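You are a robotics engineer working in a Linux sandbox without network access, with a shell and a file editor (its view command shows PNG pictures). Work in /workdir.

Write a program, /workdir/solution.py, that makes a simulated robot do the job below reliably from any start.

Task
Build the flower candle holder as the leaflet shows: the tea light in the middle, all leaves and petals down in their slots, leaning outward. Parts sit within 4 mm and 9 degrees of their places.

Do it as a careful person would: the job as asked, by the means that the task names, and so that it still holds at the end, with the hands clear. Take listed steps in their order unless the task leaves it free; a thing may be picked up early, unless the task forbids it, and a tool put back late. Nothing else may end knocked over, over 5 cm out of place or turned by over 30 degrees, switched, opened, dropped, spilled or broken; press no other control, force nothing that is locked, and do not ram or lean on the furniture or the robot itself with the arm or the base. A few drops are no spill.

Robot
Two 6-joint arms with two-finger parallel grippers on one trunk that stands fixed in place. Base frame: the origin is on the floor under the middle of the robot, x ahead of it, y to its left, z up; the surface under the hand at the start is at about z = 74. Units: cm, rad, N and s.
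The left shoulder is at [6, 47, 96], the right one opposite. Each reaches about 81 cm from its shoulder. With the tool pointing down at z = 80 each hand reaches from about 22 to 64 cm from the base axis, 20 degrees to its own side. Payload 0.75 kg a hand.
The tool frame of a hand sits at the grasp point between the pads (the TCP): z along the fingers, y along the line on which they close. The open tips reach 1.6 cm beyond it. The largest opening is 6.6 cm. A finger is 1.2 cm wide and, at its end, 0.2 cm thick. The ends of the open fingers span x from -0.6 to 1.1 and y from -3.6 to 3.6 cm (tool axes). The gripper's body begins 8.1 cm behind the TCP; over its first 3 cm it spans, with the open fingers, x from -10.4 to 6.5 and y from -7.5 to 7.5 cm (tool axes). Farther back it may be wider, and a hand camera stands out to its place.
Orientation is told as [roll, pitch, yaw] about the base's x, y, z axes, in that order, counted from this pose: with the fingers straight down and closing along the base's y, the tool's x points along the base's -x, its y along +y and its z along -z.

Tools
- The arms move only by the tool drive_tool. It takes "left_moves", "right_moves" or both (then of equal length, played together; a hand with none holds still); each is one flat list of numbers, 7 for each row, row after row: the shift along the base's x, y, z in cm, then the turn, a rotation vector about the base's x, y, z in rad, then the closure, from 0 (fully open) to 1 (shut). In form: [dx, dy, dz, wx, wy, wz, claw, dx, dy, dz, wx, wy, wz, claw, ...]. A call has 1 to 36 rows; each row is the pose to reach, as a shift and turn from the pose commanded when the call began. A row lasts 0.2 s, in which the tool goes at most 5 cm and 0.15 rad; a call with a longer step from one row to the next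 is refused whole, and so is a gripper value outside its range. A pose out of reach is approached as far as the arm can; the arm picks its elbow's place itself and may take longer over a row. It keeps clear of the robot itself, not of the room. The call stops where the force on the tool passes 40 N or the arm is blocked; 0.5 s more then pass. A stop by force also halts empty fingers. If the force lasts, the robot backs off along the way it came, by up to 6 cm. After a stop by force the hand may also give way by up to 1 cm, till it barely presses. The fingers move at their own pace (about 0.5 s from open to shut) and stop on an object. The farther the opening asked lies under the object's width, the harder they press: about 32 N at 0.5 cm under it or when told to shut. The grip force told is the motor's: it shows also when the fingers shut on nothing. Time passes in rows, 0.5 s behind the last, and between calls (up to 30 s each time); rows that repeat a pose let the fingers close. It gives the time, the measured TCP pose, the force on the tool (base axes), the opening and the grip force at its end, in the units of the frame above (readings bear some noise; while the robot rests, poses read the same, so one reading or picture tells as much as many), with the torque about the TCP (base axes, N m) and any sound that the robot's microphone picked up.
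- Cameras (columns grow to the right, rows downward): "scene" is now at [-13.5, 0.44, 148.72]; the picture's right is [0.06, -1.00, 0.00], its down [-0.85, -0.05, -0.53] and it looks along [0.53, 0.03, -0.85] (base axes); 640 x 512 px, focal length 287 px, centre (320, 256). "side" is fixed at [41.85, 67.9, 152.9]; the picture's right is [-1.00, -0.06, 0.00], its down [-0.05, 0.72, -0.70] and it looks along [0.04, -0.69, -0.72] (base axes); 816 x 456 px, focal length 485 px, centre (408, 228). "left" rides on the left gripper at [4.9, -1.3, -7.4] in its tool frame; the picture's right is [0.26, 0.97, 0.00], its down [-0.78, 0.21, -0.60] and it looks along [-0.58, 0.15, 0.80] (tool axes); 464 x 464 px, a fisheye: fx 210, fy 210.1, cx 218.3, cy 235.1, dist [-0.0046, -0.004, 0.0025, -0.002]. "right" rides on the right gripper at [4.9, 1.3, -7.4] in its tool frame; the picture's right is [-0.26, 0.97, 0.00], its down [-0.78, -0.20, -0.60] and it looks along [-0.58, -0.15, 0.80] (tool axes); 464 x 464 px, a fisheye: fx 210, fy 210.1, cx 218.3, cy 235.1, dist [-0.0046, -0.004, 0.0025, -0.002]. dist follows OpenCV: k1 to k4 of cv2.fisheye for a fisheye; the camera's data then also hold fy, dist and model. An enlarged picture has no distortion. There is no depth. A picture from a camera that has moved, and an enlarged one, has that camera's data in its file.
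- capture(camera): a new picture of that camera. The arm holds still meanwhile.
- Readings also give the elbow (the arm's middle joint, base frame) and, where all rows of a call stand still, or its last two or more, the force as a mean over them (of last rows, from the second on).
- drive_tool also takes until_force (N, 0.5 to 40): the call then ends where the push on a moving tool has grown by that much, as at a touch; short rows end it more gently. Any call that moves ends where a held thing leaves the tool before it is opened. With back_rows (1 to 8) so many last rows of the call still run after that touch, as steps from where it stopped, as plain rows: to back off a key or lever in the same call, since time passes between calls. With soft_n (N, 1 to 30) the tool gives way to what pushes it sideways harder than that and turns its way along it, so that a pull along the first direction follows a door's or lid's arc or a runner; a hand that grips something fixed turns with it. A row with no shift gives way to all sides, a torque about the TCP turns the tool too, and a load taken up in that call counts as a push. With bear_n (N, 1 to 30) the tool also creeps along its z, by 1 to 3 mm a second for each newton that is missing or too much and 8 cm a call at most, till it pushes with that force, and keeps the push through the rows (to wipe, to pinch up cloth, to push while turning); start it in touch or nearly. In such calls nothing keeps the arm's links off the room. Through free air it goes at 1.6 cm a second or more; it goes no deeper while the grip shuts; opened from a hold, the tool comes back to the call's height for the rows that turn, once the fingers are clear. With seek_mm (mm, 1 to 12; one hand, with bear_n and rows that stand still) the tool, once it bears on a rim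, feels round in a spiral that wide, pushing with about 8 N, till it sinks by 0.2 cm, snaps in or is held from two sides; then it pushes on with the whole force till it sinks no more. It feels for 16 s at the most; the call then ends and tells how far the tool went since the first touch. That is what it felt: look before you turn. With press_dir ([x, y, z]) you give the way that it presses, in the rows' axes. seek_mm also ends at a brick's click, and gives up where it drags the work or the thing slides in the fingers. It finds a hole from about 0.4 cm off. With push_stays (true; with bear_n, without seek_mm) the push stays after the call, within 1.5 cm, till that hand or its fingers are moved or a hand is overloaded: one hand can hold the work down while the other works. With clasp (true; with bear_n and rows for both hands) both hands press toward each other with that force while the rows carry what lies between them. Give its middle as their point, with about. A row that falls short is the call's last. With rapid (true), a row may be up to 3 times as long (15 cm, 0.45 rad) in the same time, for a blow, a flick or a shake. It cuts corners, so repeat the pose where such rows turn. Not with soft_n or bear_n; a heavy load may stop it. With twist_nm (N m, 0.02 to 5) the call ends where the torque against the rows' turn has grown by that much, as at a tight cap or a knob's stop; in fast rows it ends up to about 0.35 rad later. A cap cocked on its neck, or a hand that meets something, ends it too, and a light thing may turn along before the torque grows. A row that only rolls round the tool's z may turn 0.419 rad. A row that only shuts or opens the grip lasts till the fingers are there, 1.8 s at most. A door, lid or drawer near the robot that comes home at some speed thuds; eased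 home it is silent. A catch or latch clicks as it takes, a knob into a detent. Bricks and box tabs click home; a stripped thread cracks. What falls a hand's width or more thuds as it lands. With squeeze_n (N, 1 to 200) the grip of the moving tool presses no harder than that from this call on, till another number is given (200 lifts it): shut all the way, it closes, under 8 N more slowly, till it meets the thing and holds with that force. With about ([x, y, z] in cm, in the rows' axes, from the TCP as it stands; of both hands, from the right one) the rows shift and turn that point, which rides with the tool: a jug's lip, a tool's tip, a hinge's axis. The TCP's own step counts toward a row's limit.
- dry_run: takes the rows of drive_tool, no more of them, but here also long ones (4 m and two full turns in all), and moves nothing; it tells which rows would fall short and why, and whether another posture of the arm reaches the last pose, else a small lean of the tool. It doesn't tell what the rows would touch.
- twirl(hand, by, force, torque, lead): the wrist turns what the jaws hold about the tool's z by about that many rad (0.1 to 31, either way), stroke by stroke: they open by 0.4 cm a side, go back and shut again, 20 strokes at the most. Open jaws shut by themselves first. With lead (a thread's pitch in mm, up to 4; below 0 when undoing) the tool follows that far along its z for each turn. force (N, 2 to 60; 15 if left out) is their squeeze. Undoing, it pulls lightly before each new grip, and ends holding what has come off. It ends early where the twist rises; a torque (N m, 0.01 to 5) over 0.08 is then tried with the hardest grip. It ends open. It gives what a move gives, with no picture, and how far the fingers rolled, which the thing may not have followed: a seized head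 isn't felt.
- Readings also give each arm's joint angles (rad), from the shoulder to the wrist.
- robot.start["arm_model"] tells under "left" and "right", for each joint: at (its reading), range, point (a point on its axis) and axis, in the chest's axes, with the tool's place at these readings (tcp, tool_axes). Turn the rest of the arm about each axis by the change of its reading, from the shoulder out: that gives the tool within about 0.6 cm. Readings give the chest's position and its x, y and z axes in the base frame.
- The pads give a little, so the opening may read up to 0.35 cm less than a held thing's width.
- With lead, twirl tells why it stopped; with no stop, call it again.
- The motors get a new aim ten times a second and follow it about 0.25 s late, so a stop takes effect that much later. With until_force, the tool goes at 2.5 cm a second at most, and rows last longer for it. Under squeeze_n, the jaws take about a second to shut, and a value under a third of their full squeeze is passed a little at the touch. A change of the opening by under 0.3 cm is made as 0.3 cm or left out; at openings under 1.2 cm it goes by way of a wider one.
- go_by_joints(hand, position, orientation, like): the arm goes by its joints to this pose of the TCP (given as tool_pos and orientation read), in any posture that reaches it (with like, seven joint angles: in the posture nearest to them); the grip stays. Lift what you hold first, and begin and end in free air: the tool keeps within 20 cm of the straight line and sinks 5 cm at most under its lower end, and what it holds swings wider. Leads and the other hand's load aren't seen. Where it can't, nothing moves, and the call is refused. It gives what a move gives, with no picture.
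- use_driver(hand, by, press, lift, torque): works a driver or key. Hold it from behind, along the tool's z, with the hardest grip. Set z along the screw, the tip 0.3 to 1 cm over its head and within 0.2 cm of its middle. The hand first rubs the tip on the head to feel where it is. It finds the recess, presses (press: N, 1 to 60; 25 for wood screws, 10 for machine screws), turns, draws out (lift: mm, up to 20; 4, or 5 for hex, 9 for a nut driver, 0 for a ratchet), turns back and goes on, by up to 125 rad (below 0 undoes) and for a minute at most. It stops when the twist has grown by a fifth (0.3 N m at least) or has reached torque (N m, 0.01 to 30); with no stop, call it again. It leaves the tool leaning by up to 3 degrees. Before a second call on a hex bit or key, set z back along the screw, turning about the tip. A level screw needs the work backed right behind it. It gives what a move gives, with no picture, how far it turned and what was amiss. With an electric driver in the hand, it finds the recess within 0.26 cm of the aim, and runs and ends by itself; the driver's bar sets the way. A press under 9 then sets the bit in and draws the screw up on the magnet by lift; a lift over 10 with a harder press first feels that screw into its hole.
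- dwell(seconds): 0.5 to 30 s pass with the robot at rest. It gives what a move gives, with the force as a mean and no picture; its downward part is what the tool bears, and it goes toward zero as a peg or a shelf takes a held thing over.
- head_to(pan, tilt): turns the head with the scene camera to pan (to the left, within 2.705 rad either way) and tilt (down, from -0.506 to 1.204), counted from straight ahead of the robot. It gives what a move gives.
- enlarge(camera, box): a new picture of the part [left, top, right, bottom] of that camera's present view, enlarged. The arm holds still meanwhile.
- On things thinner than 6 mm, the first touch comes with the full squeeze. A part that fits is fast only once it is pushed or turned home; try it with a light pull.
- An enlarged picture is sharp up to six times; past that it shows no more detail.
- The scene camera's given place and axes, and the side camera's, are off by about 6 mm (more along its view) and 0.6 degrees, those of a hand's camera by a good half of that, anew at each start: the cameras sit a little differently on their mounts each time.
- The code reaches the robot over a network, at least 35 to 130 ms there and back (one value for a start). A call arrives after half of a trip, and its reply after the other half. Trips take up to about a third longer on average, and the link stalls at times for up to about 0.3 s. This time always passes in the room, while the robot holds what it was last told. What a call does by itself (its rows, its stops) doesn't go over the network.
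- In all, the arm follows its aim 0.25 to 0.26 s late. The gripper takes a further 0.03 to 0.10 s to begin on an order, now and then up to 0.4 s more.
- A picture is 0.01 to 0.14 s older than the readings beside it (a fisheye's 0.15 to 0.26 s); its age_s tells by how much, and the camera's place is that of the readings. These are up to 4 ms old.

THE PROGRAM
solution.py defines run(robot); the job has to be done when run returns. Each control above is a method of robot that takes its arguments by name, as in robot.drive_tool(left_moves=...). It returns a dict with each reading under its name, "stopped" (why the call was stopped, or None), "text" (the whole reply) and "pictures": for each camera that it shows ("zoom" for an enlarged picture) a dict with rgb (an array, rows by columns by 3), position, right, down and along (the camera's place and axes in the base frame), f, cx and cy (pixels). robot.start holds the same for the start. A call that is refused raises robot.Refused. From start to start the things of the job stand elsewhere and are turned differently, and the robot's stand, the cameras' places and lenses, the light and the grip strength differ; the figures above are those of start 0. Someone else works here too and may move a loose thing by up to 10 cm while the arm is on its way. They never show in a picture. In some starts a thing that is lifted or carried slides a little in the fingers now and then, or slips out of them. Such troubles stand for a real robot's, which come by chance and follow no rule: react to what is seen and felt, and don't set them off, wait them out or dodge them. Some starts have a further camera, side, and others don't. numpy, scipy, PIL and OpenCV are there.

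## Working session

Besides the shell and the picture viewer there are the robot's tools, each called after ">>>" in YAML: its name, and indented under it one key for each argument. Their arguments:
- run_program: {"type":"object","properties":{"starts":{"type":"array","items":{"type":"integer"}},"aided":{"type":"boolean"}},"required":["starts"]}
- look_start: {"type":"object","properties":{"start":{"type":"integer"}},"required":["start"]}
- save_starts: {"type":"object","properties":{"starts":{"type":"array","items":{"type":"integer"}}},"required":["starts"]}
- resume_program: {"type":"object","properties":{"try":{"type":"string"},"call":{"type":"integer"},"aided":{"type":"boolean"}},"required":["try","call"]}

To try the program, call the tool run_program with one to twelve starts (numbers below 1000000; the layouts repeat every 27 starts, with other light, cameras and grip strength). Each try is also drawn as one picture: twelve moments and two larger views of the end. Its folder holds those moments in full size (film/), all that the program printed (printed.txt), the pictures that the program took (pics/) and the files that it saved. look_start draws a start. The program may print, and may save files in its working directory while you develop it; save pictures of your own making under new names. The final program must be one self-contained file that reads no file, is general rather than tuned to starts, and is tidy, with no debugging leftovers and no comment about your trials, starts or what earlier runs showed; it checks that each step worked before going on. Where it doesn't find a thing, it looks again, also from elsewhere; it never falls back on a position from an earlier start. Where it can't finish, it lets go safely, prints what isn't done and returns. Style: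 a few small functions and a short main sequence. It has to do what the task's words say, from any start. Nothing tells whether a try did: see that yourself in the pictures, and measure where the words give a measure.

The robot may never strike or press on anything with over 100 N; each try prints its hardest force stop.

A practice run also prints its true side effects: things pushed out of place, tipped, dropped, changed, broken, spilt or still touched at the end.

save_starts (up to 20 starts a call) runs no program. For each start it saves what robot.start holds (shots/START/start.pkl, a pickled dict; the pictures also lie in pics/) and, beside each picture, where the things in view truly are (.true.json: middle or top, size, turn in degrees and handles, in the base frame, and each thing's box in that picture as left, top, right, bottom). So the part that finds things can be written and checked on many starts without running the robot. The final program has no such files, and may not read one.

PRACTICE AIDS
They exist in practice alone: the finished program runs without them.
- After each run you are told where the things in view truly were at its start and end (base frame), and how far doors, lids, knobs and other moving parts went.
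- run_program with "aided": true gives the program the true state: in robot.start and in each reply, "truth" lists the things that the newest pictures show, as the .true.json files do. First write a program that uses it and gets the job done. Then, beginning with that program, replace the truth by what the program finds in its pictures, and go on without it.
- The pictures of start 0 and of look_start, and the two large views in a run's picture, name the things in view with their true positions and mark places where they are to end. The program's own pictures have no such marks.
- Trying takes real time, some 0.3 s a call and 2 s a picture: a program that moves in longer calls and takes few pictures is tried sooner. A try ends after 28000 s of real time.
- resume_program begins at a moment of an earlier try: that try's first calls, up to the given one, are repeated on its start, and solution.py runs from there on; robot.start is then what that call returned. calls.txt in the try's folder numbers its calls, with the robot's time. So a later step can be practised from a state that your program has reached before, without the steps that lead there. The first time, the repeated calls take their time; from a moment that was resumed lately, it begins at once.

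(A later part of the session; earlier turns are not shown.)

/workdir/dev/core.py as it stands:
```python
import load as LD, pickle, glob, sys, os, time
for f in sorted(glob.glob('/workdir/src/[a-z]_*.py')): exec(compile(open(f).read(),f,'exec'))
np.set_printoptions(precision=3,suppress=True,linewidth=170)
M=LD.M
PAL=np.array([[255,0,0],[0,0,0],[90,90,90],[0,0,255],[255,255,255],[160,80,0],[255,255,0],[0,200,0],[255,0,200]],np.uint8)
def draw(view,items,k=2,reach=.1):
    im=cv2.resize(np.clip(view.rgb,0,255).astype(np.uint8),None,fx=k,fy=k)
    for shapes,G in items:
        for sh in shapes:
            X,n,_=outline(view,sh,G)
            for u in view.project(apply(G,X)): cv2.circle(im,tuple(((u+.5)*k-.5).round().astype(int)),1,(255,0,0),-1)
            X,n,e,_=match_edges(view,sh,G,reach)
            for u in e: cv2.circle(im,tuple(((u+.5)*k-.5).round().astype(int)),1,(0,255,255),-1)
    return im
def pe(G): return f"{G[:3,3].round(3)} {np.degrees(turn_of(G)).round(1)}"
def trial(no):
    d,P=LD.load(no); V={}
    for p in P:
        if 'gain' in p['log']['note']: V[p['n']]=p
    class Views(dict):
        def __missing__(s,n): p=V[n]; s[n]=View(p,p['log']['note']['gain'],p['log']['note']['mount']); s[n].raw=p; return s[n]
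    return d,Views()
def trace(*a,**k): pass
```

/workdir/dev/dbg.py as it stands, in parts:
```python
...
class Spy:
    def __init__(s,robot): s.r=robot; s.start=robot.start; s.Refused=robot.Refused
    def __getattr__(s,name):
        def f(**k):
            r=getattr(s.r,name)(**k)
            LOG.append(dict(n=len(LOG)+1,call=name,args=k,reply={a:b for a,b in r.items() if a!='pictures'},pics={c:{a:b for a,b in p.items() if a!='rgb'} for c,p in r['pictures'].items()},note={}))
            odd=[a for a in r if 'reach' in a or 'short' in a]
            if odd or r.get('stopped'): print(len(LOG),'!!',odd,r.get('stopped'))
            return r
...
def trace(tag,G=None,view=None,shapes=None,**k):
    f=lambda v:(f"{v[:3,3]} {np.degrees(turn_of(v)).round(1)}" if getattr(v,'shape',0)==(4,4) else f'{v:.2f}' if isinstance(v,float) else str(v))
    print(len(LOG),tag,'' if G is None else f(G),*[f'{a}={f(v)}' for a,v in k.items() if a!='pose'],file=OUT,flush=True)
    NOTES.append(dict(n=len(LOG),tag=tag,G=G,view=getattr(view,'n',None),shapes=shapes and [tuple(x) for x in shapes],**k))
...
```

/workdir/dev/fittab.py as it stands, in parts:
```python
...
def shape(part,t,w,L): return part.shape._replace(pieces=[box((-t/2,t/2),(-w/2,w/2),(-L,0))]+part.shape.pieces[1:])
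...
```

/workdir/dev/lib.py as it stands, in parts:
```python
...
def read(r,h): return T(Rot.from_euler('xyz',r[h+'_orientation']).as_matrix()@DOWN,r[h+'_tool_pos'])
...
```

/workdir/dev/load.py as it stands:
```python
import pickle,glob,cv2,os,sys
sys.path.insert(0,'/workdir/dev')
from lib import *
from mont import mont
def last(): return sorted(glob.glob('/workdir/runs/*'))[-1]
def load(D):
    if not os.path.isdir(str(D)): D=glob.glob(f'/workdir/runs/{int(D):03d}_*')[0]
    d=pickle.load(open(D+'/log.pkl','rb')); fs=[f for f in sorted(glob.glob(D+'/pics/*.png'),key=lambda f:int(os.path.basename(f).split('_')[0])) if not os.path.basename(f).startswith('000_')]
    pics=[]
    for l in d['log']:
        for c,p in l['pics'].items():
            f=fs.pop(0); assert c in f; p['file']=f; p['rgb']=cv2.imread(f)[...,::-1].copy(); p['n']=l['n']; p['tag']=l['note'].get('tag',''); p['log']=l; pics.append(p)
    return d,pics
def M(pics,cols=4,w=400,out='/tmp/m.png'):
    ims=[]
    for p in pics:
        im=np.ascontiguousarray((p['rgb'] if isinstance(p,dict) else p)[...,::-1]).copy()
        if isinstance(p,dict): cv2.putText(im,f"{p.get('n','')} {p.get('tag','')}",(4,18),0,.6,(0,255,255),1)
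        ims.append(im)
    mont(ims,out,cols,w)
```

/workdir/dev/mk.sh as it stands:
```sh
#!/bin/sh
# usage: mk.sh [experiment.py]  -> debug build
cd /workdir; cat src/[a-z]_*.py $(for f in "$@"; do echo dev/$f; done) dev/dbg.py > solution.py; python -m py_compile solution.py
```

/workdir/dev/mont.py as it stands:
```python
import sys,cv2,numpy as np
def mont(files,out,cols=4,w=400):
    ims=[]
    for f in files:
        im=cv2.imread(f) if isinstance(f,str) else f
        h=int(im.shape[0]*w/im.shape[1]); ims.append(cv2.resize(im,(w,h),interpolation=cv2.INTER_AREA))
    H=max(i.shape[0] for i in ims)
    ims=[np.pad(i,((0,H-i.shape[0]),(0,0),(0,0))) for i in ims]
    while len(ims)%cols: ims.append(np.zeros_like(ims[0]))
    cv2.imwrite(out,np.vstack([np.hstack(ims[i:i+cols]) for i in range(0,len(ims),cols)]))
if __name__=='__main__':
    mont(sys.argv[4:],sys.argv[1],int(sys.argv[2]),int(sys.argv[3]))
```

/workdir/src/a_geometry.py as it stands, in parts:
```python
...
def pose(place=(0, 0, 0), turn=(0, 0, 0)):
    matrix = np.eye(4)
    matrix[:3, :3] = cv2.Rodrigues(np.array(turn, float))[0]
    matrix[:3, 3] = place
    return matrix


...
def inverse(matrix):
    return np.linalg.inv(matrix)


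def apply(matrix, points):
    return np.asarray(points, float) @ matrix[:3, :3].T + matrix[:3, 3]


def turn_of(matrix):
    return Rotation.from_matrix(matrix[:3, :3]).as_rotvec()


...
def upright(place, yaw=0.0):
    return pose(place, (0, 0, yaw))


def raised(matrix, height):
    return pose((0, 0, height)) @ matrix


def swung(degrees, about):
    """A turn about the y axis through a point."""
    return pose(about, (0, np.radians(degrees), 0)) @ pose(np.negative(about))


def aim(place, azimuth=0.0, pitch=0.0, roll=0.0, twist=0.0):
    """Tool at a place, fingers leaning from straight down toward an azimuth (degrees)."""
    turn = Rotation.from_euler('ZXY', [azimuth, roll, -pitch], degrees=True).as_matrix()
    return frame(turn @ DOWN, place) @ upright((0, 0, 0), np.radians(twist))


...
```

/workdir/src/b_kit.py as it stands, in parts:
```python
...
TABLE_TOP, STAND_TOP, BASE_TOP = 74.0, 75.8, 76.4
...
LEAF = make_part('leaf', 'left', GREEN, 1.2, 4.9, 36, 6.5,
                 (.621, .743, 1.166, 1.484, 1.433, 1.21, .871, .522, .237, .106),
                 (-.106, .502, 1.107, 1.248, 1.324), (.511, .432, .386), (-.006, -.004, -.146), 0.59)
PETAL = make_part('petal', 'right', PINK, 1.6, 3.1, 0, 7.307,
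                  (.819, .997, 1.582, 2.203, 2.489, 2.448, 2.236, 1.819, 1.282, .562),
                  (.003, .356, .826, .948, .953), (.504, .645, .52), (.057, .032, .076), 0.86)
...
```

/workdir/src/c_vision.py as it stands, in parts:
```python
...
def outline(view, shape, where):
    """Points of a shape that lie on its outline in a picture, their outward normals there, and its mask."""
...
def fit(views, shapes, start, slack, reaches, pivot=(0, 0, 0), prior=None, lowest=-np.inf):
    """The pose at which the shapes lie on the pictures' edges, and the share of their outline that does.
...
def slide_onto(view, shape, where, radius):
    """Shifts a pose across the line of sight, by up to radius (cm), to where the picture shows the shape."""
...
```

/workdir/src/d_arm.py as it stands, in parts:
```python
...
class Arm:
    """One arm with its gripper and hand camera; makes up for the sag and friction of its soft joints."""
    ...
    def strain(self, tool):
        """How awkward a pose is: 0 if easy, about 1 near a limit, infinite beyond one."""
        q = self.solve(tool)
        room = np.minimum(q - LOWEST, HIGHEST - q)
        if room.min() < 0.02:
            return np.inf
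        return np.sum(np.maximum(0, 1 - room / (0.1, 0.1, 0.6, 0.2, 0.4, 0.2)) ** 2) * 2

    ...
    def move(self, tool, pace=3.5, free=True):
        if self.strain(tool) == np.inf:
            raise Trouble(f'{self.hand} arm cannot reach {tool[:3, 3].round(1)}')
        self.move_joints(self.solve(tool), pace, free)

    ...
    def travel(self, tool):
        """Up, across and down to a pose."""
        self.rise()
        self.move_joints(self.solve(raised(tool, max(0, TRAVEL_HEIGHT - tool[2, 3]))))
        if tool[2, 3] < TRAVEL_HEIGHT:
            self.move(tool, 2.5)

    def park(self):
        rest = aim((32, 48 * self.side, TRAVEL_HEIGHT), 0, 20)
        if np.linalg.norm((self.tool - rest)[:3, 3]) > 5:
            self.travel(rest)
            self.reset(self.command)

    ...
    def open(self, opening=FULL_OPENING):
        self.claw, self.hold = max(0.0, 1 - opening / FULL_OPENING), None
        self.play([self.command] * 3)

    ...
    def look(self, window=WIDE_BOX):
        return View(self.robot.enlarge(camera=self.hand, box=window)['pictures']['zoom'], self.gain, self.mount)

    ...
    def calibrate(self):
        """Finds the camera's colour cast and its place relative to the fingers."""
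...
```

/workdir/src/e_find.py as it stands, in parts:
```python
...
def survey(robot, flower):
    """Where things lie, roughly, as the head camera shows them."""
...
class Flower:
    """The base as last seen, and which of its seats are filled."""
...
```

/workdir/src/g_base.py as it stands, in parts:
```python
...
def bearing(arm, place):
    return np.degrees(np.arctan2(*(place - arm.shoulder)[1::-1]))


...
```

View /workdir/runs/023_start1/film.png

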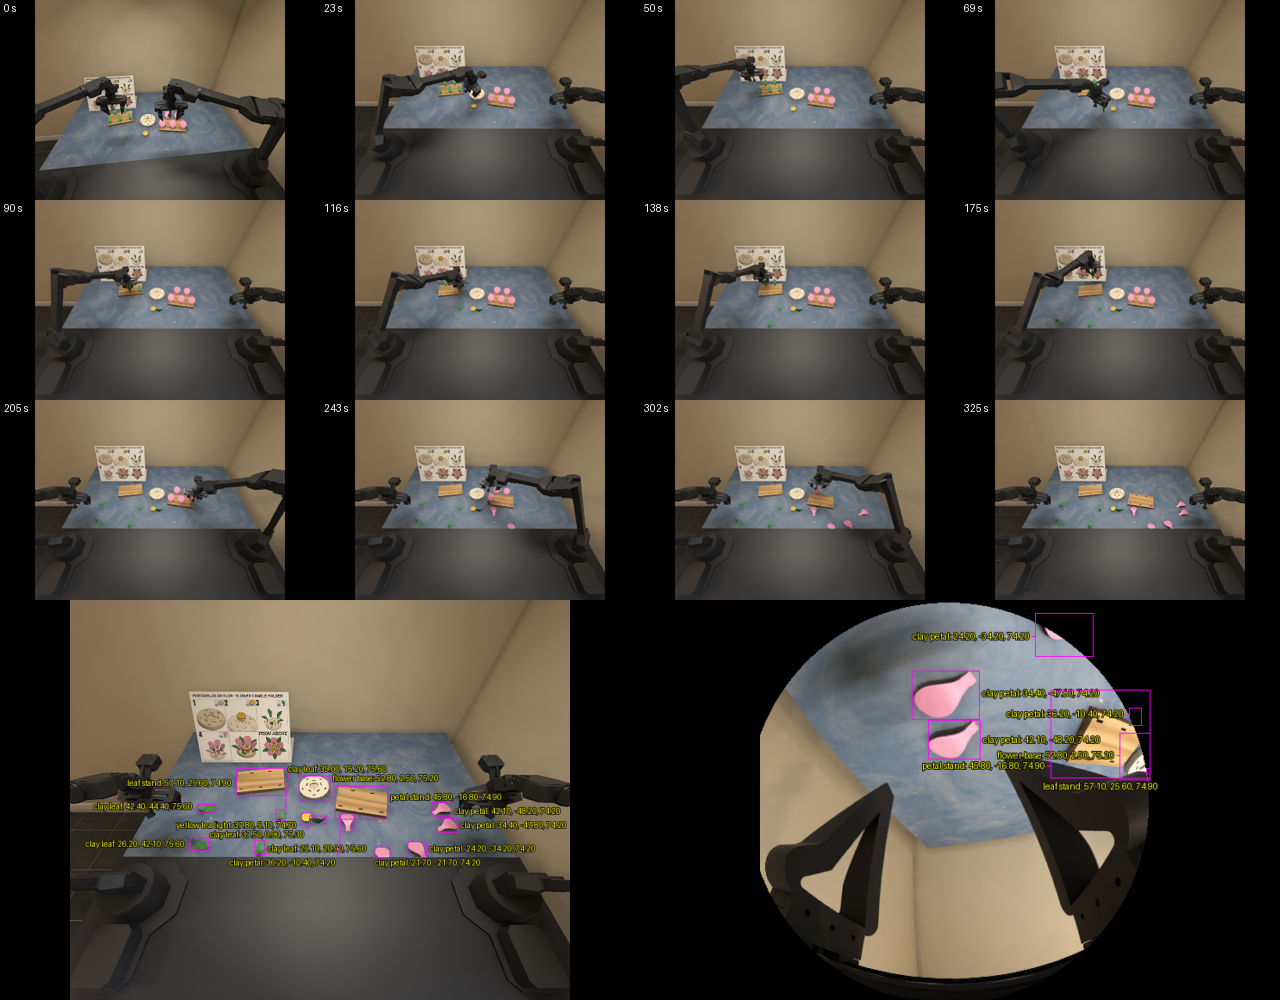

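```bash
cd /workdir/dev; echo $PYTHONPATH; cat > t.py <<'E'
from core import *
d,V=trial('/workdir/runs/024_start9')
print(d['start']['arm_model']['right']['range'])
for l in d['log'][300:306]:
    if 'q' in l['note']: print(l['n'],l['note']['q'])
E
python t.py; cd ..; python - <<'E'
import json,glob
for s in range(27):
    th={}
    for f in glob.glob(f'shots/{s}/pics/*.true.json'):
        for t in json.load(open(f))['things']: th[t['name']]=t
    print(s,*[f"{n[:5]} {th[n]['centre'][:2]} {th[n]['yaw']:.0f}" for n in('leaf stand','petal stand','flower base','yellow tea light') if n in th])
E
```

```text
[[-3.05433, 3.05433], [-1.81514, 1.22173], [0.0, 0.0], [0.03491, 3.10669], [-3.05433, 3.05433], [-1.8326, 2.19911], [-3.05433, 3.05433]]
302 [ 0.351  0.449  1.514 -0.272  1.004  1.076]
304 [ 1.011  0.8    0.889  0.024  1.768 -2.952]
305 [ 1.011  0.819  0.934  0.022  1.708 -2.952]
0 leaf  [46.5, 26.1] -89 flowe [50.5, -2.2] -96 yello [36.7, -0.3] -90
1 leaf  [57.7, 25.6] -81 petal [46.2, -16.9] -100 flowe [52.8, 2.5] -89 yello [40.3, 4.6] -90
2 leaf  [47.7, 28.2] -98 petal [50.3, -25.5] -80 flowe [48.2, -3.1] -61 yello [51.2, 13.3] -68
3 leaf  [50.2, 32.7] -118 petal [58.5, -21.9] -127 flowe [48.8, -1.0] -85 yello [38.7, 14.0] -107
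4 leaf  [41.1, 26.9] -79 petal [52.5, -26.0] -87 flowe [54.3, -2.0] -95 yello [44.5, 9.7] -121
5 leaf  [53.2, 31.7] -115 flowe [48.9, -2.0] -107 yello [44.7, 15.7] -120
6 leaf  [48.6, 28.5] -104 flowe [46.9, 0.6] -102 yello [47.4, 13.0] -81
7 leaf  [52.0, 27.8] -108 petal [47.8, -21.9] -53 flowe [51.7, 0.3] -75 yello [33.8, 7.4] -91
8 leaf  [47.0, 28.4] -96 petal [53.5, -25.4] -80 flowe [46.7, 0.4] -74 yello [43.7, 12.3] -91
9 leaf  [42.2, 29.5] -84 flowe [50.1, -2.8] -73 yello [52.0, 9.3] -111
10 leaf  [45.8, 30.3] -116 petal [40.5, -30.0] -53 flowe [47.2, -1.7] -55 yello [46.3, 13.7] -117
11 leaf  [43.1, 27.0] -100 petal [57.1, -26.3] -60 flowe [49.1, 0.1] -84 yello [43.3, 11.4] -96
12 leaf  [49.9, 29.2] -89 petal [57.3, -24.8] -64 flowe [46.5, -0.3] -69 yello [45.8, 14.1] -63
13 leaf  [47.9, 30.0] -106 petal [48.2, -27.1] -56 flowe [47.2, 0.4] -110 yello [32.7, -0.3] -81
14 leaf  [39.9, 29.5] -118 petal [36.9, -18.4] -104 flowe [54.1, -0.1] -80 yello [36.5, 6.2] -53
15 leaf  [53.5, 27.3] -94 petal [55.2, -27.3] -64 flowe [52.2, -4.8] -56 yello [51.3, 9.5] -76
16 leaf  [45.2, 31.7] -125 petal [45.7, -23.8] -87 flowe [54.9, -0.8] -87 yello [37.1, 10.9] -79
17 leaf  [39.1, 28.3] -95 petal [44.5, -24.7] -129 flowe [53.2, 2.0] -94 yello [39.7, 10.3] -90
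18 leaf  [52.6, 30.2] -114 petal [41.6, -25.8] -105 flowe [52.3, -3.6] -80 yello [49.3, 13.3] -105
19 leaf  [54.9, 31.3] -104 petal [44.9, -26.7] -98 flowe [47.5, -2.7] -109 yello [33.2, 0.3] -79
20 leaf  [54.3, 29.2] -91 petal [52.7, -26.0] -97 flowe [46.3, -0.6] -70 yello [43.6, 18.0] -120
21 leaf  [51.1, 31.0] -108 petal [44.1, -31.7] -55 flowe [46.8, -1.6] -110 yello [46.2, 11.1] -105
22 leaf  [41.4, 27.9] -109 flowe [50.5, -3.5] -72 yello [33.6, 0.7] -83
23 leaf  [40.6, 28.5] -67 flowe [53.2, -0.1] -43 yello [36.1, -0.9] -97
24 leaf  [43.2, 30.3] -50 flowe [48.3, -0.7] -113 yello [32.4, 4.6] -92
25 leaf  [56.6, 28.6] -106 flowe [51.6, 1.5] -97 yello [36.5, 6.9] -103
26 leaf  [58.0, 29.1] -89 petal [51.1, -21.8] -67 flowe [48.9, 0.5] -117 yello [38.2, 14.8] -98
```

View /workdir/start0/pics/000_side.png

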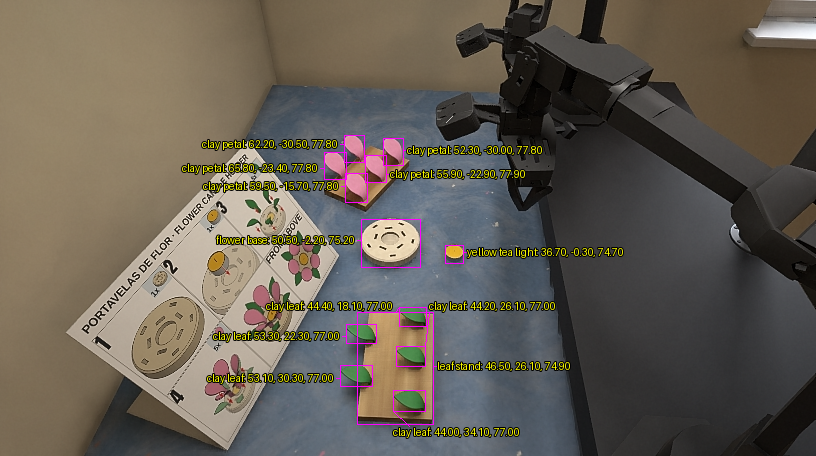

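```bash
cd /workdir
cd dev; cat > t.py <<'E'
from core import *
from scipy.spatial import ConvexHull
for part in (LEAF,PETAL):
    P=np.vstack(part.shape.pieces); vol=[];cs=[]
    for pc in part.shape.pieces:
        h=ConvexHull(pc); vol.append(h.volume); cs.append(pc[h.vertices].mean(0))
    com=np.average(cs,axis=0,weights=vol); print(part.name,'com',com,'vol',sum(vol),'tip',part.shape.pieces[-1][24:].mean(0),'n',len(P))
    # local minima of COM height over up directions
    from scipy.optimize import minimize
    f=lambda a:-((P-com)@up(a)).min()
    def up(a): return Rotation.from_euler('yx',a,degrees=True).as_matrix()[2]
    res={}
    for s in range(-180,180,20):
        for r in (0,20,45,70):
            m=minimize(f,[s,r],method='Nelder-Mead',options=dict(initial_simplex=[[s,r],[s+3,r],[s,r+3]]))
            u=up(m.x); k=tuple((u*8).round().astype(int))
            if k not in res or m.fun<res[k][0]: res[k]=(round(m.fun,2),m.x.round(),round(np.degrees(np.arccos(u[2]))))
    for v in sorted(res.values(),key=lambda v:v[0])[:8]: print('  ',v)
E
python t.py; tail -3 ../runs/023_start1/calls.txt | cut -c1-200;  tail -1 ../runs/023_start0/calls.txt | cut -c1-200;  tail -1 ../runs/023_start5/calls.txt | cut -c1-200; grep -n "" ../runs/024_start10/calls.txt | sed -n 44,50p | cut -c1-160
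```

```text
leaf com [ 1.279 -0.     1.924] vol 5.762340075606506 tip [ 4.521 -0.     3.715] n 1404
   (np.float64(0.75), array([-141.,    0.]), 141)
   (np.float64(1.2), array([-133.,  122.]), 69)
   (np.float64(1.2), array([51., 44.]), 63)
   (np.float64(1.2), array([49., 54.]), 67)
   (np.float64(1.3), array([48., -0.]), 48)
   (np.float64(1.41), array([-81.,  64.]), 86)
petal com [1.596 0.    3.15 ] vol 14.170209513645572 tip [ 4.216 -0.     5.47 ] n 1404
   (np.float64(0.64), array([-138.,    0.]), 138)
   (np.float64(1.17), array([237., 180.]), 57)
   (np.float64(2.24), array([-57.,  67.]), 78)
205 324.4 s go_by_joints
206 324.5 s enlarge
207 324.7 s capture
223 328.4 s capture
241 412.3 s capture
44:44 78.5 s go_by_joints
45:45 78.5 s enlarge
46:46 83.7 s drive_tool
47:47 85.7 s drive_tool
48:48 90.6 s drive_tool
49:49 91.4 s go_by_joints
50:50 91.5 s enlarge
```

```bash
cd /workdir/dev; python - <<'E'
s=open('dbg.py').read()
s=s.replace("    def __init__(s,robot): s.r=robot; s.start=robot.start; s.Refused=robot.Refused\n","""    def __init__(s,robot):
        s.r=robot; s.start=dict(robot.start); s.Refused=robot.Refused
        if 'arm_model' not in s.start or 'left' not in s.start.get('pictures',{}):
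            s.start.update(robot.dwell(seconds=.5)); s.start['chest position']=[0,0,96.]
            s.start['arm_model']={h:dict(point=[0,[6,47*k,0]]) for h,k in(('left',1),('right',-1))}
            s.start['pictures']={h:dict(f=210,cx=218.3,cy=235.1) for h in('left','right')}
""")
open('dbg.py','w').write(s)
E
cat > t.py <<'E'
from core import *
d,V=trial('/workdir/runs/023_start1')
print(d['start']['arm_model']['left']['point'][1],d['start']['arm_model']['right']['point'][1],d['start']['chest position'])
print(d['notes'][-1]['truth'][0]); print(V[12].rgb.shape,V[16].rgb.shape)
for l in d['log'][:12]:
    if 'gain' in l['note']: print(l['n'],l['note'])
E
python t.py
cat > e_view.py <<'E'
def run(robot):
    left, right = arms = Arm(robot, 'left'), Arm(robot, 'right')
    flower = Flower()
    truth=robot.capture(camera='scene')['truth']
    truth=truth['things'] if isinstance(truth,dict) else truth
    for arm in arms:
        arm.calibrate(); arm.park()
    scene = survey(robot, flower)
    for arm in arms:
        for t in truth:
            if not ('clay' in t['name'] or 'light' in t['name']) or (t['centre'][1]>-3)!=(arm is left): continue
            c=np.array(t['centre'])
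            for pitch in (8,30):
                opts=[aim(c,bearing(arm,c)+a,pitch)@pose((0,0,-8)) for a in (0,30,-30,60,-60,90,-90)]
                tool=min(opts,key=lambda T:arm.strain(T)+max(0,28-(T@pose((0,0,-12)))[0,3]))
                if arm.strain(tool)==np.inf: continue
                arm.travel(tool) if pitch==8 else arm.move(tool)
                v=arm.look(); trace('view',None,view=v,truth=t,pitch=pitch)
        arm.park()
E
./mk.sh e_view.py
```

```text
[6.0, 47.0, 0.0] [6.0, -47.0, 0.0] [0.0, 0.01, 96.0]
{'name': 'flower base', 'centre': [52.8, 2.5, 75.2], 'size': [12.6, 12.6, 2.4], 'yaw': -89.0, 'tilt': 0, 'foot_top_z': [74.0, 76.4]}
(512, 640, 3) (464, 464, 3)
4 {'gain': array([0.956, 1.   , 1.067]), 'mount': (0, 0, 0)}
9 {'gain': array([0.901, 1.   , 1.084]), 'mount': (0, 0, 0)}
12 {'gain': array([0.957, 1.   , 1.052]), 'mount': (0, 0, 0)}
```

>>> resume_program:
  try: "023_start1"
  call: 207
  aided: true

```text
start 1: the program ran to its end; ended at 481 s after 83 calls; force stops 0; side effects: none; picture: runs/025_start1/film.png
truly, at the start (base frame, cm): flower base middle [52.8, 2.5, 75.2], turned -89.0 degrees; yellow tea light middle [40.3, 4.6, 74.7], turned -90.0 degrees; clay leaf middle [54.3, 33.2, 77.0], turned -81.0 degrees; clay leaf middle [55.5, 25.3, 77.0], turned -81.0 degrees; clay leaf middle [56.7, 17.4, 77.0], turned -81.0 degrees; clay leaf middle [63.8, 30.6, 77.0], turned -81.0 degrees; clay leaf middle [65.0, 22.7, 77.0], turned -81.0 degrees; clay petal middle [45.3, -8.6, 77.8], turned -100.0 degrees; clay petal middle [43.9, -16.5, 77.9], turned -100.0 degrees; clay petal middle [42.5, -24.4, 77.8], turned -100.0 degrees; clay petal middle [53.4, -14.1, 77.8], turned -100.0 degrees; clay petal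 middle [52.1, -22.0, 77.8], turned -100.0 degrees; leaf stand middle [57.7, 25.6, 74.9], turned -81.0 degrees; petal stand middle [46.2, -16.9, 74.9], turned -100.0 degrees
truly, at the end (base frame, cm): flower base middle [52.8, 2.5, 75.2], turned -89.0 degrees; yellow tea light middle [37.8, 5.1, 74.7], turned -79.0 degrees; clay leaf middle [37.5, 0.9, 75.3], turned -62.0 degrees; clay leaf middle [39.0, 15.2, 75.6], turned 77.0 degrees; clay leaf middle [25.1, 20.9, 75.6], turned 84.0 degrees; clay leaf middle [26.2, 42.1, 75.6], turned -23.0 degrees; clay leaf middle [42.4, 44.4, 75.6], turned 43.0 degrees; clay petal middle [24.2, -34.2, 74.2], turned -62.0 degrees; clay petal middle [21.7, -21.7, 74.2], turned -81.0 degrees; clay petal middle [36.2, -10.4, 74.2], turned -90.0 degrees; clay petal middle [42.1, -48.2, 74.2], turned -153.0 degrees; clay petal middle [34.4, -47.8, 74.2], turned -156.0 degrees; leaf stand middle [57.1, 25.6, 74.9], turned -82.0 degrees; petal stand middle [45.8, -16.8, 74.9], turned -101.0 degrees
calls 82 pictures 26 clock [480.9] cpu 2
```

>>> resume_program:
  try: "023_start0"
  call: 223
  aided: true

```text
start 0: the program ran to its end; ended at 471 s after 83 calls; force stops 0; side effects: none; picture: runs/026_start0/film.png
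truly, at the start (base frame, cm): flower base middle [50.5, -2.2, 75.2], turned -96.0 degrees; yellow tea light middle [36.7, -0.3, 74.7], turned -90.0 degrees; clay leaf middle [44.0, 34.1, 77.0], turned -89.0 degrees; clay leaf middle [44.2, 26.1, 77.0], turned -89.0 degrees; clay leaf middle [44.4, 18.1, 77.0], turned -89.0 degrees; clay leaf middle [53.1, 30.3, 77.0], turned -89.0 degrees; clay leaf middle [53.3, 22.3, 77.0], turned -89.0 degrees; clay petal middle [59.5, -15.7, 77.8], turned -117.0 degrees; clay petal middle [55.9, -22.9, 77.9], turned -117.0 degrees; clay petal middle [52.3, -30.0, 77.8], turned -117.0 degrees; clay petal middle [65.8, -23.4, 77.8], turned -117.0 degrees; clay petal middle [62.2, -30.5, 77.8], turned -117.0 degrees; leaf stand middle [46.5, 26.1, 74.9], turned -89.0 degrees
truly, at the end (base frame, cm): flower base middle [50.5, -2.2, 75.2], turned -96.0 degrees; yellow tea light middle [35.9, 7.1, 74.7], turned -74.0 degrees; clay leaf middle [27.2, 7.7, 75.6], turned 114.0 degrees; clay leaf middle [24.5, 19.7, 75.6], turned 6.0 degrees; clay leaf middle [31.2, 29.5, 74.4], turned -153.0 degrees; clay leaf middle [27.7, 43.6, 74.4], turned -54.0 degrees; clay leaf middle [37.6, 39.8, 75.6], turned -69.0 degrees; clay petal middle [32.4, -29.7, 74.2], turned -26.0 degrees; clay petal middle [21.1, -16.3, 74.2], turned -122.0 degrees; clay petal middle [26.8, -9.5, 74.2], turned -84.0 degrees; clay petal middle [43.8, -42.3, 74.2], turned 33.0 degrees; clay petal middle [27.3, -42.7, 74.2], turned -125.0 degrees; leaf stand middle [46.2, 26.1, 74.9], turned -89.0 degrees; petal stand middle [57.2, -24.0, 74.9], turned -116.0 degrees
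calls 82 pictures 26 clock [471.2] cpu 2
```

>>> resume_program:
  try: "023_start5"
  call: 241
  aided: true

```text
start 5: the program ran to its end; ended at 561 s after 83 calls; force stops 0; side effects: none; picture: runs/027_start5/film.png
truly, at the start (base frame, cm): flower base middle [48.9, -2.0, 75.2], turned -107.0 degrees; yellow tea light middle [44.7, 15.7, 74.7], turned -120.0 degrees; clay leaf middle [54.5, 39.9, 77.0], turned -115.0 degrees; clay leaf middle [51.2, 32.6, 77.0], turned -115.0 degrees; clay leaf middle [47.8, 25.4, 77.0], turned -115.0 degrees; clay leaf middle [61.0, 32.5, 77.0], turned -115.0 degrees; clay leaf middle [57.7, 25.2, 77.0], turned -115.0 degrees; clay petal middle [54.2, -25.6, 77.8], turned -54.0 degrees; clay petal middle [58.9, -32.1, 77.9], turned -54.0 degrees; clay petal middle [63.6, -38.6, 77.8], turned -54.0 degrees; clay petal middle [63.9, -23.6, 77.8], turned -54.0 degrees; clay petal middle [68.5, -30.1, 77.8], turned -54.0 degrees; leaf stand middle [53.2, 31.7, 74.9], turned -115.0 degrees
truly, at the end (base frame, cm): flower base middle [48.9, -2.0, 75.2], turned -107.0 degrees; yellow tea light middle [35.7, 7.9, 75.9], turned -144.0 degrees; clay leaf middle [33.0, 37.2, 75.6], turned 82.0 degrees; clay leaf middle [29.8, 13.0, 75.6], turned 66.0 degrees; clay leaf middle [26.4, 11.5, 75.6], turned 60.0 degrees; clay leaf middle [41.4, 41.8, 74.4], turned -129.0 degrees; clay leaf middle [34.9, 39.7, 75.7], turned 25.0 degrees; clay petal middle [32.9, -6.5, 74.2], turned -66.0 degrees; clay petal middle [35.0, -20.3, 74.2], turned -97.0 degrees; clay petal middle [24.5, -33.7, 74.2], turned -75.0 degrees; clay petal middle [29.1, -46.2, 74.2], turned -39.0 degrees; clay petal middle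 [35.6, -47.8, 74.2], turned -56.0 degrees; leaf stand middle [52.7, 32.1, 74.9], turned -115.0 degrees; petal stand middle [60.2, -30.9, 74.9], turned -54.0 degrees
calls 82 pictures 26 clock [560.9] cpu 2
```

```bash
cd /workdir/dev; ls ../runs/025_start1/pics | head -8;  cat > t.py <<'E'
from core import *
out=[]
for r in (25,26,27):
    d,V=trial(r)
    for x in d['notes']:
        if x['tag']=='view' and ('light' in x['truth']['name'] or x['truth']['tilt'] not in(58,154)):
            im=V[x['view']].raw['rgb'].copy(); cv2.putText(im,f"{r} {x['view']} tilt {x['truth']['tilt']}",(5,25),0,.8,(255,255,0),2); out.append(im)
M(out,5,310)
E
python t.py
```

```text
243_scene.json
243_scene.png
245_scene.json
245_scene.png
248_zoom.json
248_zoom.png
253_zoom.json
253_zoom.pngTraceback (most recent call last):
  File "/workdir/dev/t.py", line 4, in <module>
    d,V=trial(r)
        ~~~~~^^^
  File "/workdir/dev/core.py", line 17, in trial
    d,P=LD.load(no); V={}
        ~~~~~~~^^^^
  File "/workdir/dev/load.py", line 12, in load
    f=fs.pop(0); assert c in f; p['file']=f; p['rgb']=cv2.imread(f)[...,::-1].copy(); p['n']=l['n']; p['tag']=l['note'].get('tag',''); p['log']=l; pics.append(p)
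                        ^^^^^^
AssertionError
```

View /tmp/m.png

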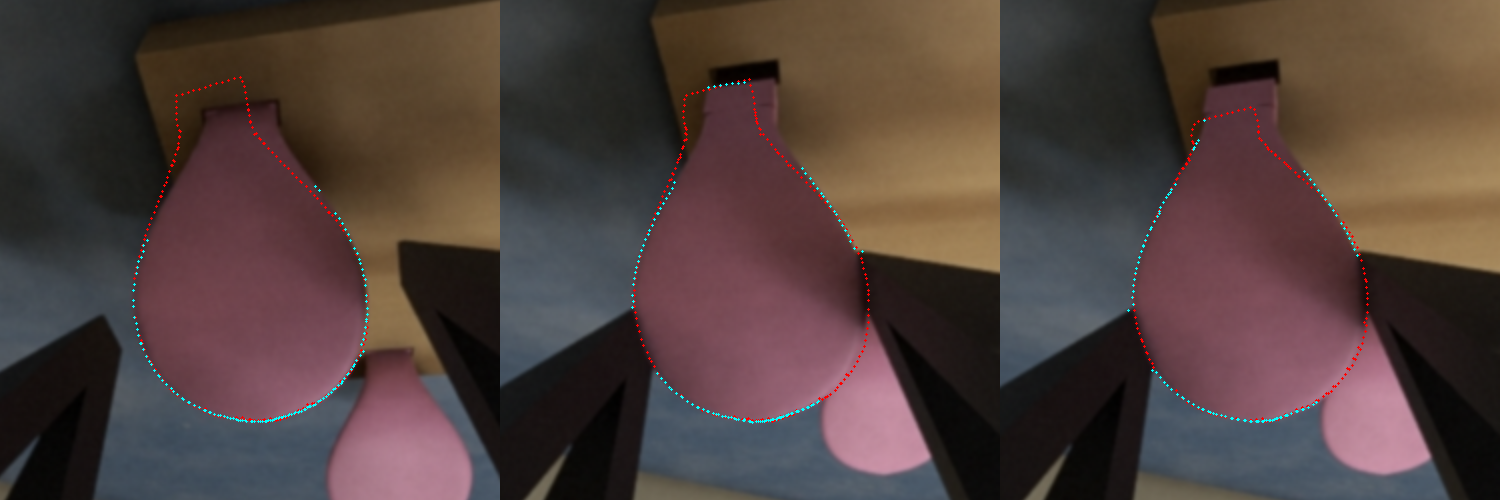

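```bash
cd /workdir/dev; sed -i "s/^    pics=\[\]$/    pics=[]; fs=fs[len(fs)-sum(len(l['pics']) for l in d['log']):]/" load.py; python t.py
```

```text
(no output)
```

View /tmp/m.png

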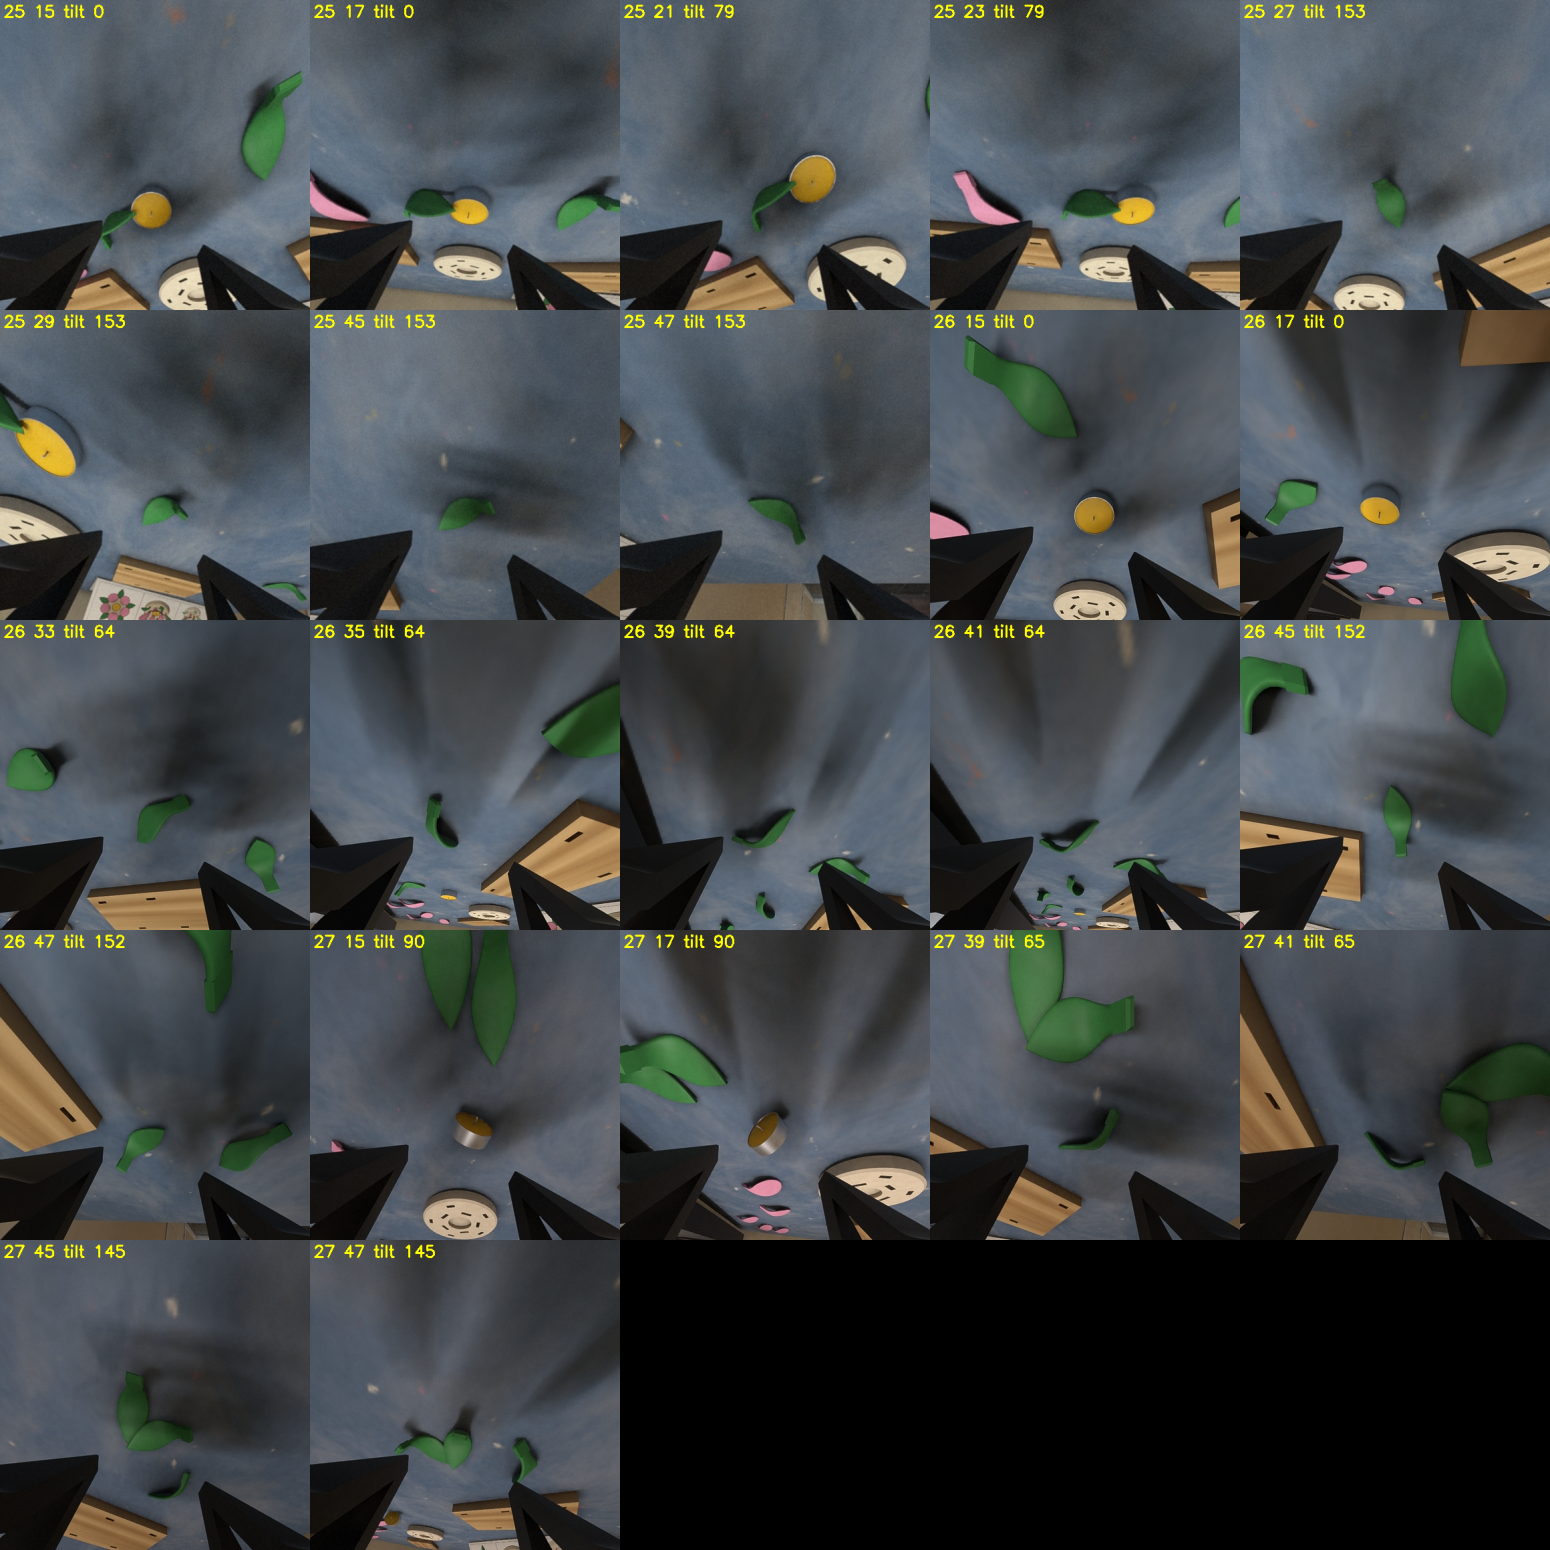

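```bash
cd /workdir/dev; cat > tly.py <<'E'
from core import *
def resting(part,swing,roll):
    turn=pose(turn=(np.radians(roll),0,0))@swung(swing,(0,0,0))@pose(-part.waist)
    return raised(turn,-apply(turn,np.vstack(part.shape.pieces))[:,2].min())
RESTS={'leaf':[(48,0),(50,49),(50,-49),(-148,0)],'petal':[(57,0),(-138,0)]}
def overlap(view,shape,where):
    mask=outline(view,shape,where)[2]
    template=1.7*mask-0.7*cv2.dilate(mask,np.ones((11,11),np.uint8))
    return np.sum(template*np.isin(view.classes,shape.inside))
def see_lying(view,part,near,K=8):
    starts=[slide_onto(view,part.shape,upright((*near[:2],TABLE_TOP),np.radians(yaw))@resting(part,*r),3) for r in RESTS[part.name] for yaw in range(0,360,15)]
    starts.sort(key=lambda w:-overlap(view,part.shape,w))
    fits=[fit([view],[part.shape],w,(10,10,10,1.5,1.5,1.5),(.8,.6,.4,.3,.2,.1,.05),part.waist) for w in starts[:K]]
    return [(w,s,overlap(view,part.shape,w)) for w,s in fits]
if __name__=='__main__':
  rng=np.random.default_rng(0)
  for r in (25,26,27):
    d,V=trial(r)
    for x in d['notes']:
        if x['tag']!='view' or 'clay' not in x['truth']['name']: continue
        part=LEAF if 'leaf' in x['truth']['name'] else PETAL
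        if part is PETAL and r!=25: continue
        t=time.time(); F=see_lying(V[x['view']],part,np.array(x['truth']['centre'])+rng.normal(0,.7,3))
        top=max(f[2] for f in F)
        F.sort(key=lambda f:-f[1]-f[2]/top)
        tilt=lambda w:np.degrees(np.arccos(w[2,2]))
        o=[f for f in F if np.linalg.norm(turn_of(inverse(f[0])@F[0][0]))>.4][:1]
        print(r,x['view'],part.name,x['pitch'],'true',x['truth']['tilt'],'|',*[f"tilt {tilt(w):.0f} roll {np.degrees(np.arcsin(w[2,1])):.0f} low {apply(w,np.vstack(part.shape.pieces))[:,2].min():.1f} sh {s:.2f} ov {v/top:.2f} |" for w,s,v in F[:1]+o],f'{time.time()-t:.1f}s')
E
python tly.py
```

```text
25 21 leaf 8 true 79 | tilt 87 roll -68 low 71.7 sh 0.59 ov 0.92 | tilt 78 roll 56 low 74.5 sh 0.61 ov 0.86 | 1.4s
25 23 leaf 30 true 79 | tilt 78 roll -77 low 73.6 sh 0.94 ov 1.00 | tilt 68 roll 63 low 72.5 sh 0.52 ov 0.92 | 1.4s
25 27 leaf 8 true 153 | tilt 155 roll 2 low 74.0 sh 0.90 ov 1.00 | tilt 48 roll 9 low 72.5 sh 0.62 ov 0.95 | 1.4s
25 29 leaf 30 true 153 | tilt 154 roll 1 low 73.7 sh 0.85 ov 1.00 | tilt 85 roll 63 low 72.7 sh 0.48 ov 0.90 | 1.4s
25 33 leaf 8 true 154 | tilt 154 roll 1 low 73.8 sh 0.86 ov 1.00 | tilt 69 roll -44 low 73.3 sh 0.70 ov 0.89 | 1.4s
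25 35 leaf 30 true 154 | tilt 151 roll 0 low 74.0 sh 0.77 ov 1.00 | tilt 100 roll -72 low 73.0 sh 0.69 ov 0.91 | 1.3s
25 39 leaf 8 true 154 | tilt 153 roll 2 low 74.2 sh 0.88 ov 1.00 | tilt 52 roll -14 low 72.6 sh 0.68 ov 0.95 | 1.2s
25 41 leaf 30 true 154 | tilt 153 roll 0 low 74.4 sh 0.83 ov 1.00 | tilt 67 roll -55 low 73.4 sh 0.59 ov 0.98 | 1.4s
25 45 leaf 8 true 153 | tilt 153 roll 1 low 74.1 sh 0.69 ov 1.00 | tilt 47 roll 45 low 71.7 sh 0.67 ov 0.92 | 1.4s
25 47 leaf 30 true 153 | tilt 153 roll 2 low 73.5 sh 0.85 ov 1.00 | tilt 107 roll 68 low 73.3 sh 0.66 ov 0.97 | 1.5s
25 53 petal 8 true 58 | tilt 59 roll 2 low 74.0 sh 0.93 ov 1.00 | tilt 147 roll -16 low 73.1 sh 0.48 ov 0.83 | 0.9s
25 55 petal 30 true 58 | tilt 58 roll 1 low 74.6 sh 0.89 ov 1.00 | tilt 48 roll -8 low 74.2 sh 0.50 ov 0.79 | 0.9s
25 59 petal 8 true 58 | tilt 61 roll 1 low 73.9 sh 0.98 ov 1.00 | tilt 37 roll -7 low 73.4 sh 0.65 ov 0.92 | 0.9s
25 61 petal 30 true 58 | tilt 61 roll 3 low 74.4 sh 0.82 ov 1.00 | tilt 53 roll -10 low 74.6 sh 0.77 ov 0.92 | 0.9s
25 65 petal 8 true 58 | tilt 61 roll 0 low 73.6 sh 0.94 ov 1.00 | tilt 80 roll -16 low 72.2 sh 0.38 ov 0.74 | 0.9s
25 67 petal 30 true 58 | tilt 60 roll 1 low 74.5 sh 0.90 ov 1.00 | tilt 51 roll -9 low 74.1 sh 0.59 ov 0.80 | 0.9s
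25 71 petal 8 true 58 | tilt 60 roll -1 low 73.6 sh 0.91 ov 1.00 | tilt 120 roll -18 low 71.4 sh 0.42 ov 0.84 | 0.9s
25 73 petal 30 true 58 | tilt 60 roll 0 low 74.4 sh 0.91 ov 0.51 | tilt 150 roll -29 low 73.3 sh 0.29 ov 1.00 | 0.9s
25 77 petal 8 true 58 | tilt 60 roll -1 low 73.6 sh 0.94 ov 1.00 | tilt 127 roll -22 low 72.0 sh 0.46 ov 0.88 | 0.9s
25 79 petal 30 true 58 | tilt 60 roll 1 low 74.4 sh 0.88 ov 1.00 | tilt 53 roll -10 low 74.4 sh 0.69 ov 0.89 | 0.9s
26 21 leaf 8 true 154 | tilt 152 roll -3 low 73.5 sh 0.87 ov 1.00 | tilt 70 roll -28 low 71.8 sh 0.58 ov 0.83 | 1.4s
26 23 leaf 30 true 154 | tilt 147 roll -3 low 73.4 sh 0.85 ov 1.00 | tilt 102 roll -52 low 71.5 sh 0.64 ov 0.90 | 1.4s
26 27 leaf 8 true 154 | tilt 157 roll 1 low 73.7 sh 0.86 ov 1.00 | tilt 44 roll -42 low 71.5 sh 0.61 ov 0.95 | 1.4s
26 29 leaf 30 true 154 | tilt 63 roll 60 low 71.4 sh 0.60 ov 0.96 | tilt 75 roll -51 low 73.5 sh 0.38 ov 1.00 | 1.4s
26 33 leaf 8 true 64 | tilt 67 roll 44 low 73.5 sh 0.90 ov 1.00 | tilt 129 roll 10 low 71.6 sh 0.38 ov 0.82 | 1.4s
26 35 leaf 30 true 64 | tilt 61 roll 41 low 73.5 sh 0.63 ov 1.00 | tilt 56 roll 12 low 72.6 sh 0.37 ov 0.94 | 1.5s
26 39 leaf 8 true 64 | tilt 67 roll 50 low 73.8 sh 0.90 ov 0.94 | tilt 47 roll 15 low 74.7 sh 0.55 ov 1.00 | 1.4s
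26 41 leaf 30 true 64 | tilt 68 roll 45 low 73.6 sh 0.75 ov 0.96 | tilt 56 roll 18 low 74.8 sh 0.48 ov 1.00 | 1.4s
26 45 leaf 8 true 152 | tilt 149 roll 4 low 73.5 sh 0.93 ov 1.00 | tilt 64 roll 15 low 71.8 sh 0.82 ov 0.89 | 1.4s
26 47 leaf 30 true 152 | tilt 149 roll 5 low 74.9 sh 0.86 ov 1.00 | tilt 110 roll -41 low 72.2 sh 0.83 ov 0.91 | 1.3s
27 21 leaf 8 true 154 | tilt 155 roll 2 low 74.2 sh 0.64 ov 0.94 | tilt 75 roll 66 low 74.2 sh 0.56 ov 0.87 | 1.3s
27 23 leaf 30 true 154 | tilt 75 roll -48 low 75.1 sh 0.25 ov 1.00 | tilt 56 roll -38 low 74.1 sh 0.21 ov 0.94 | 1.3s
27 27 leaf 8 true 154 | tilt 155 roll -1 low 73.8 sh 0.82 ov 1.00 | tilt 46 roll 4 low 72.2 sh 0.61 ov 0.97 | 1.3s
27 29 leaf 30 true 154 | tilt 75 roll -44 low 75.0 sh 0.42 ov 1.00 | tilt 63 roll 63 low 74.3 sh 0.37 ov 0.95 | 1.3s
27 33 leaf 8 true 154 | tilt 153 roll 1 low 73.8 sh 0.76 ov 1.00 | tilt 65 roll -50 low 73.9 sh 0.63 ov 0.89 | 1.2s
27 35 leaf 30 true 154 | tilt 150 roll 1 low 73.7 sh 0.78 ov 0.99 | tilt 96 roll -82 low 73.6 sh 0.59 ov 0.99 | 1.2s
27 39 leaf 8 true 65 | tilt 54 roll -34 low 74.3 sh 0.54 ov 1.00 | tilt 65 roll 13 low 73.1 sh 0.41 ov 0.98 | 1.3s
27 41 leaf 30 true 65 | tilt 58 roll -41 low 74.5 sh 0.79 ov 0.65 | tilt 50 roll -6 low 75.3 sh 0.68 ov 0.74 | 1.3s
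27 45 leaf 8 true 145 | tilt 143 roll 1 low 73.6 sh 0.64 ov 0.84 | tilt 58 roll 55 low 73.1 sh 0.60 ov 0.78 | 1.3s
27 47 leaf 30 true 145 | tilt 88 roll -42 low 75.4 sh 0.45 ov 1.00 | tilt 53 roll 51 low 74.3 sh 0.35 ov 0.86 | 1.3s
```

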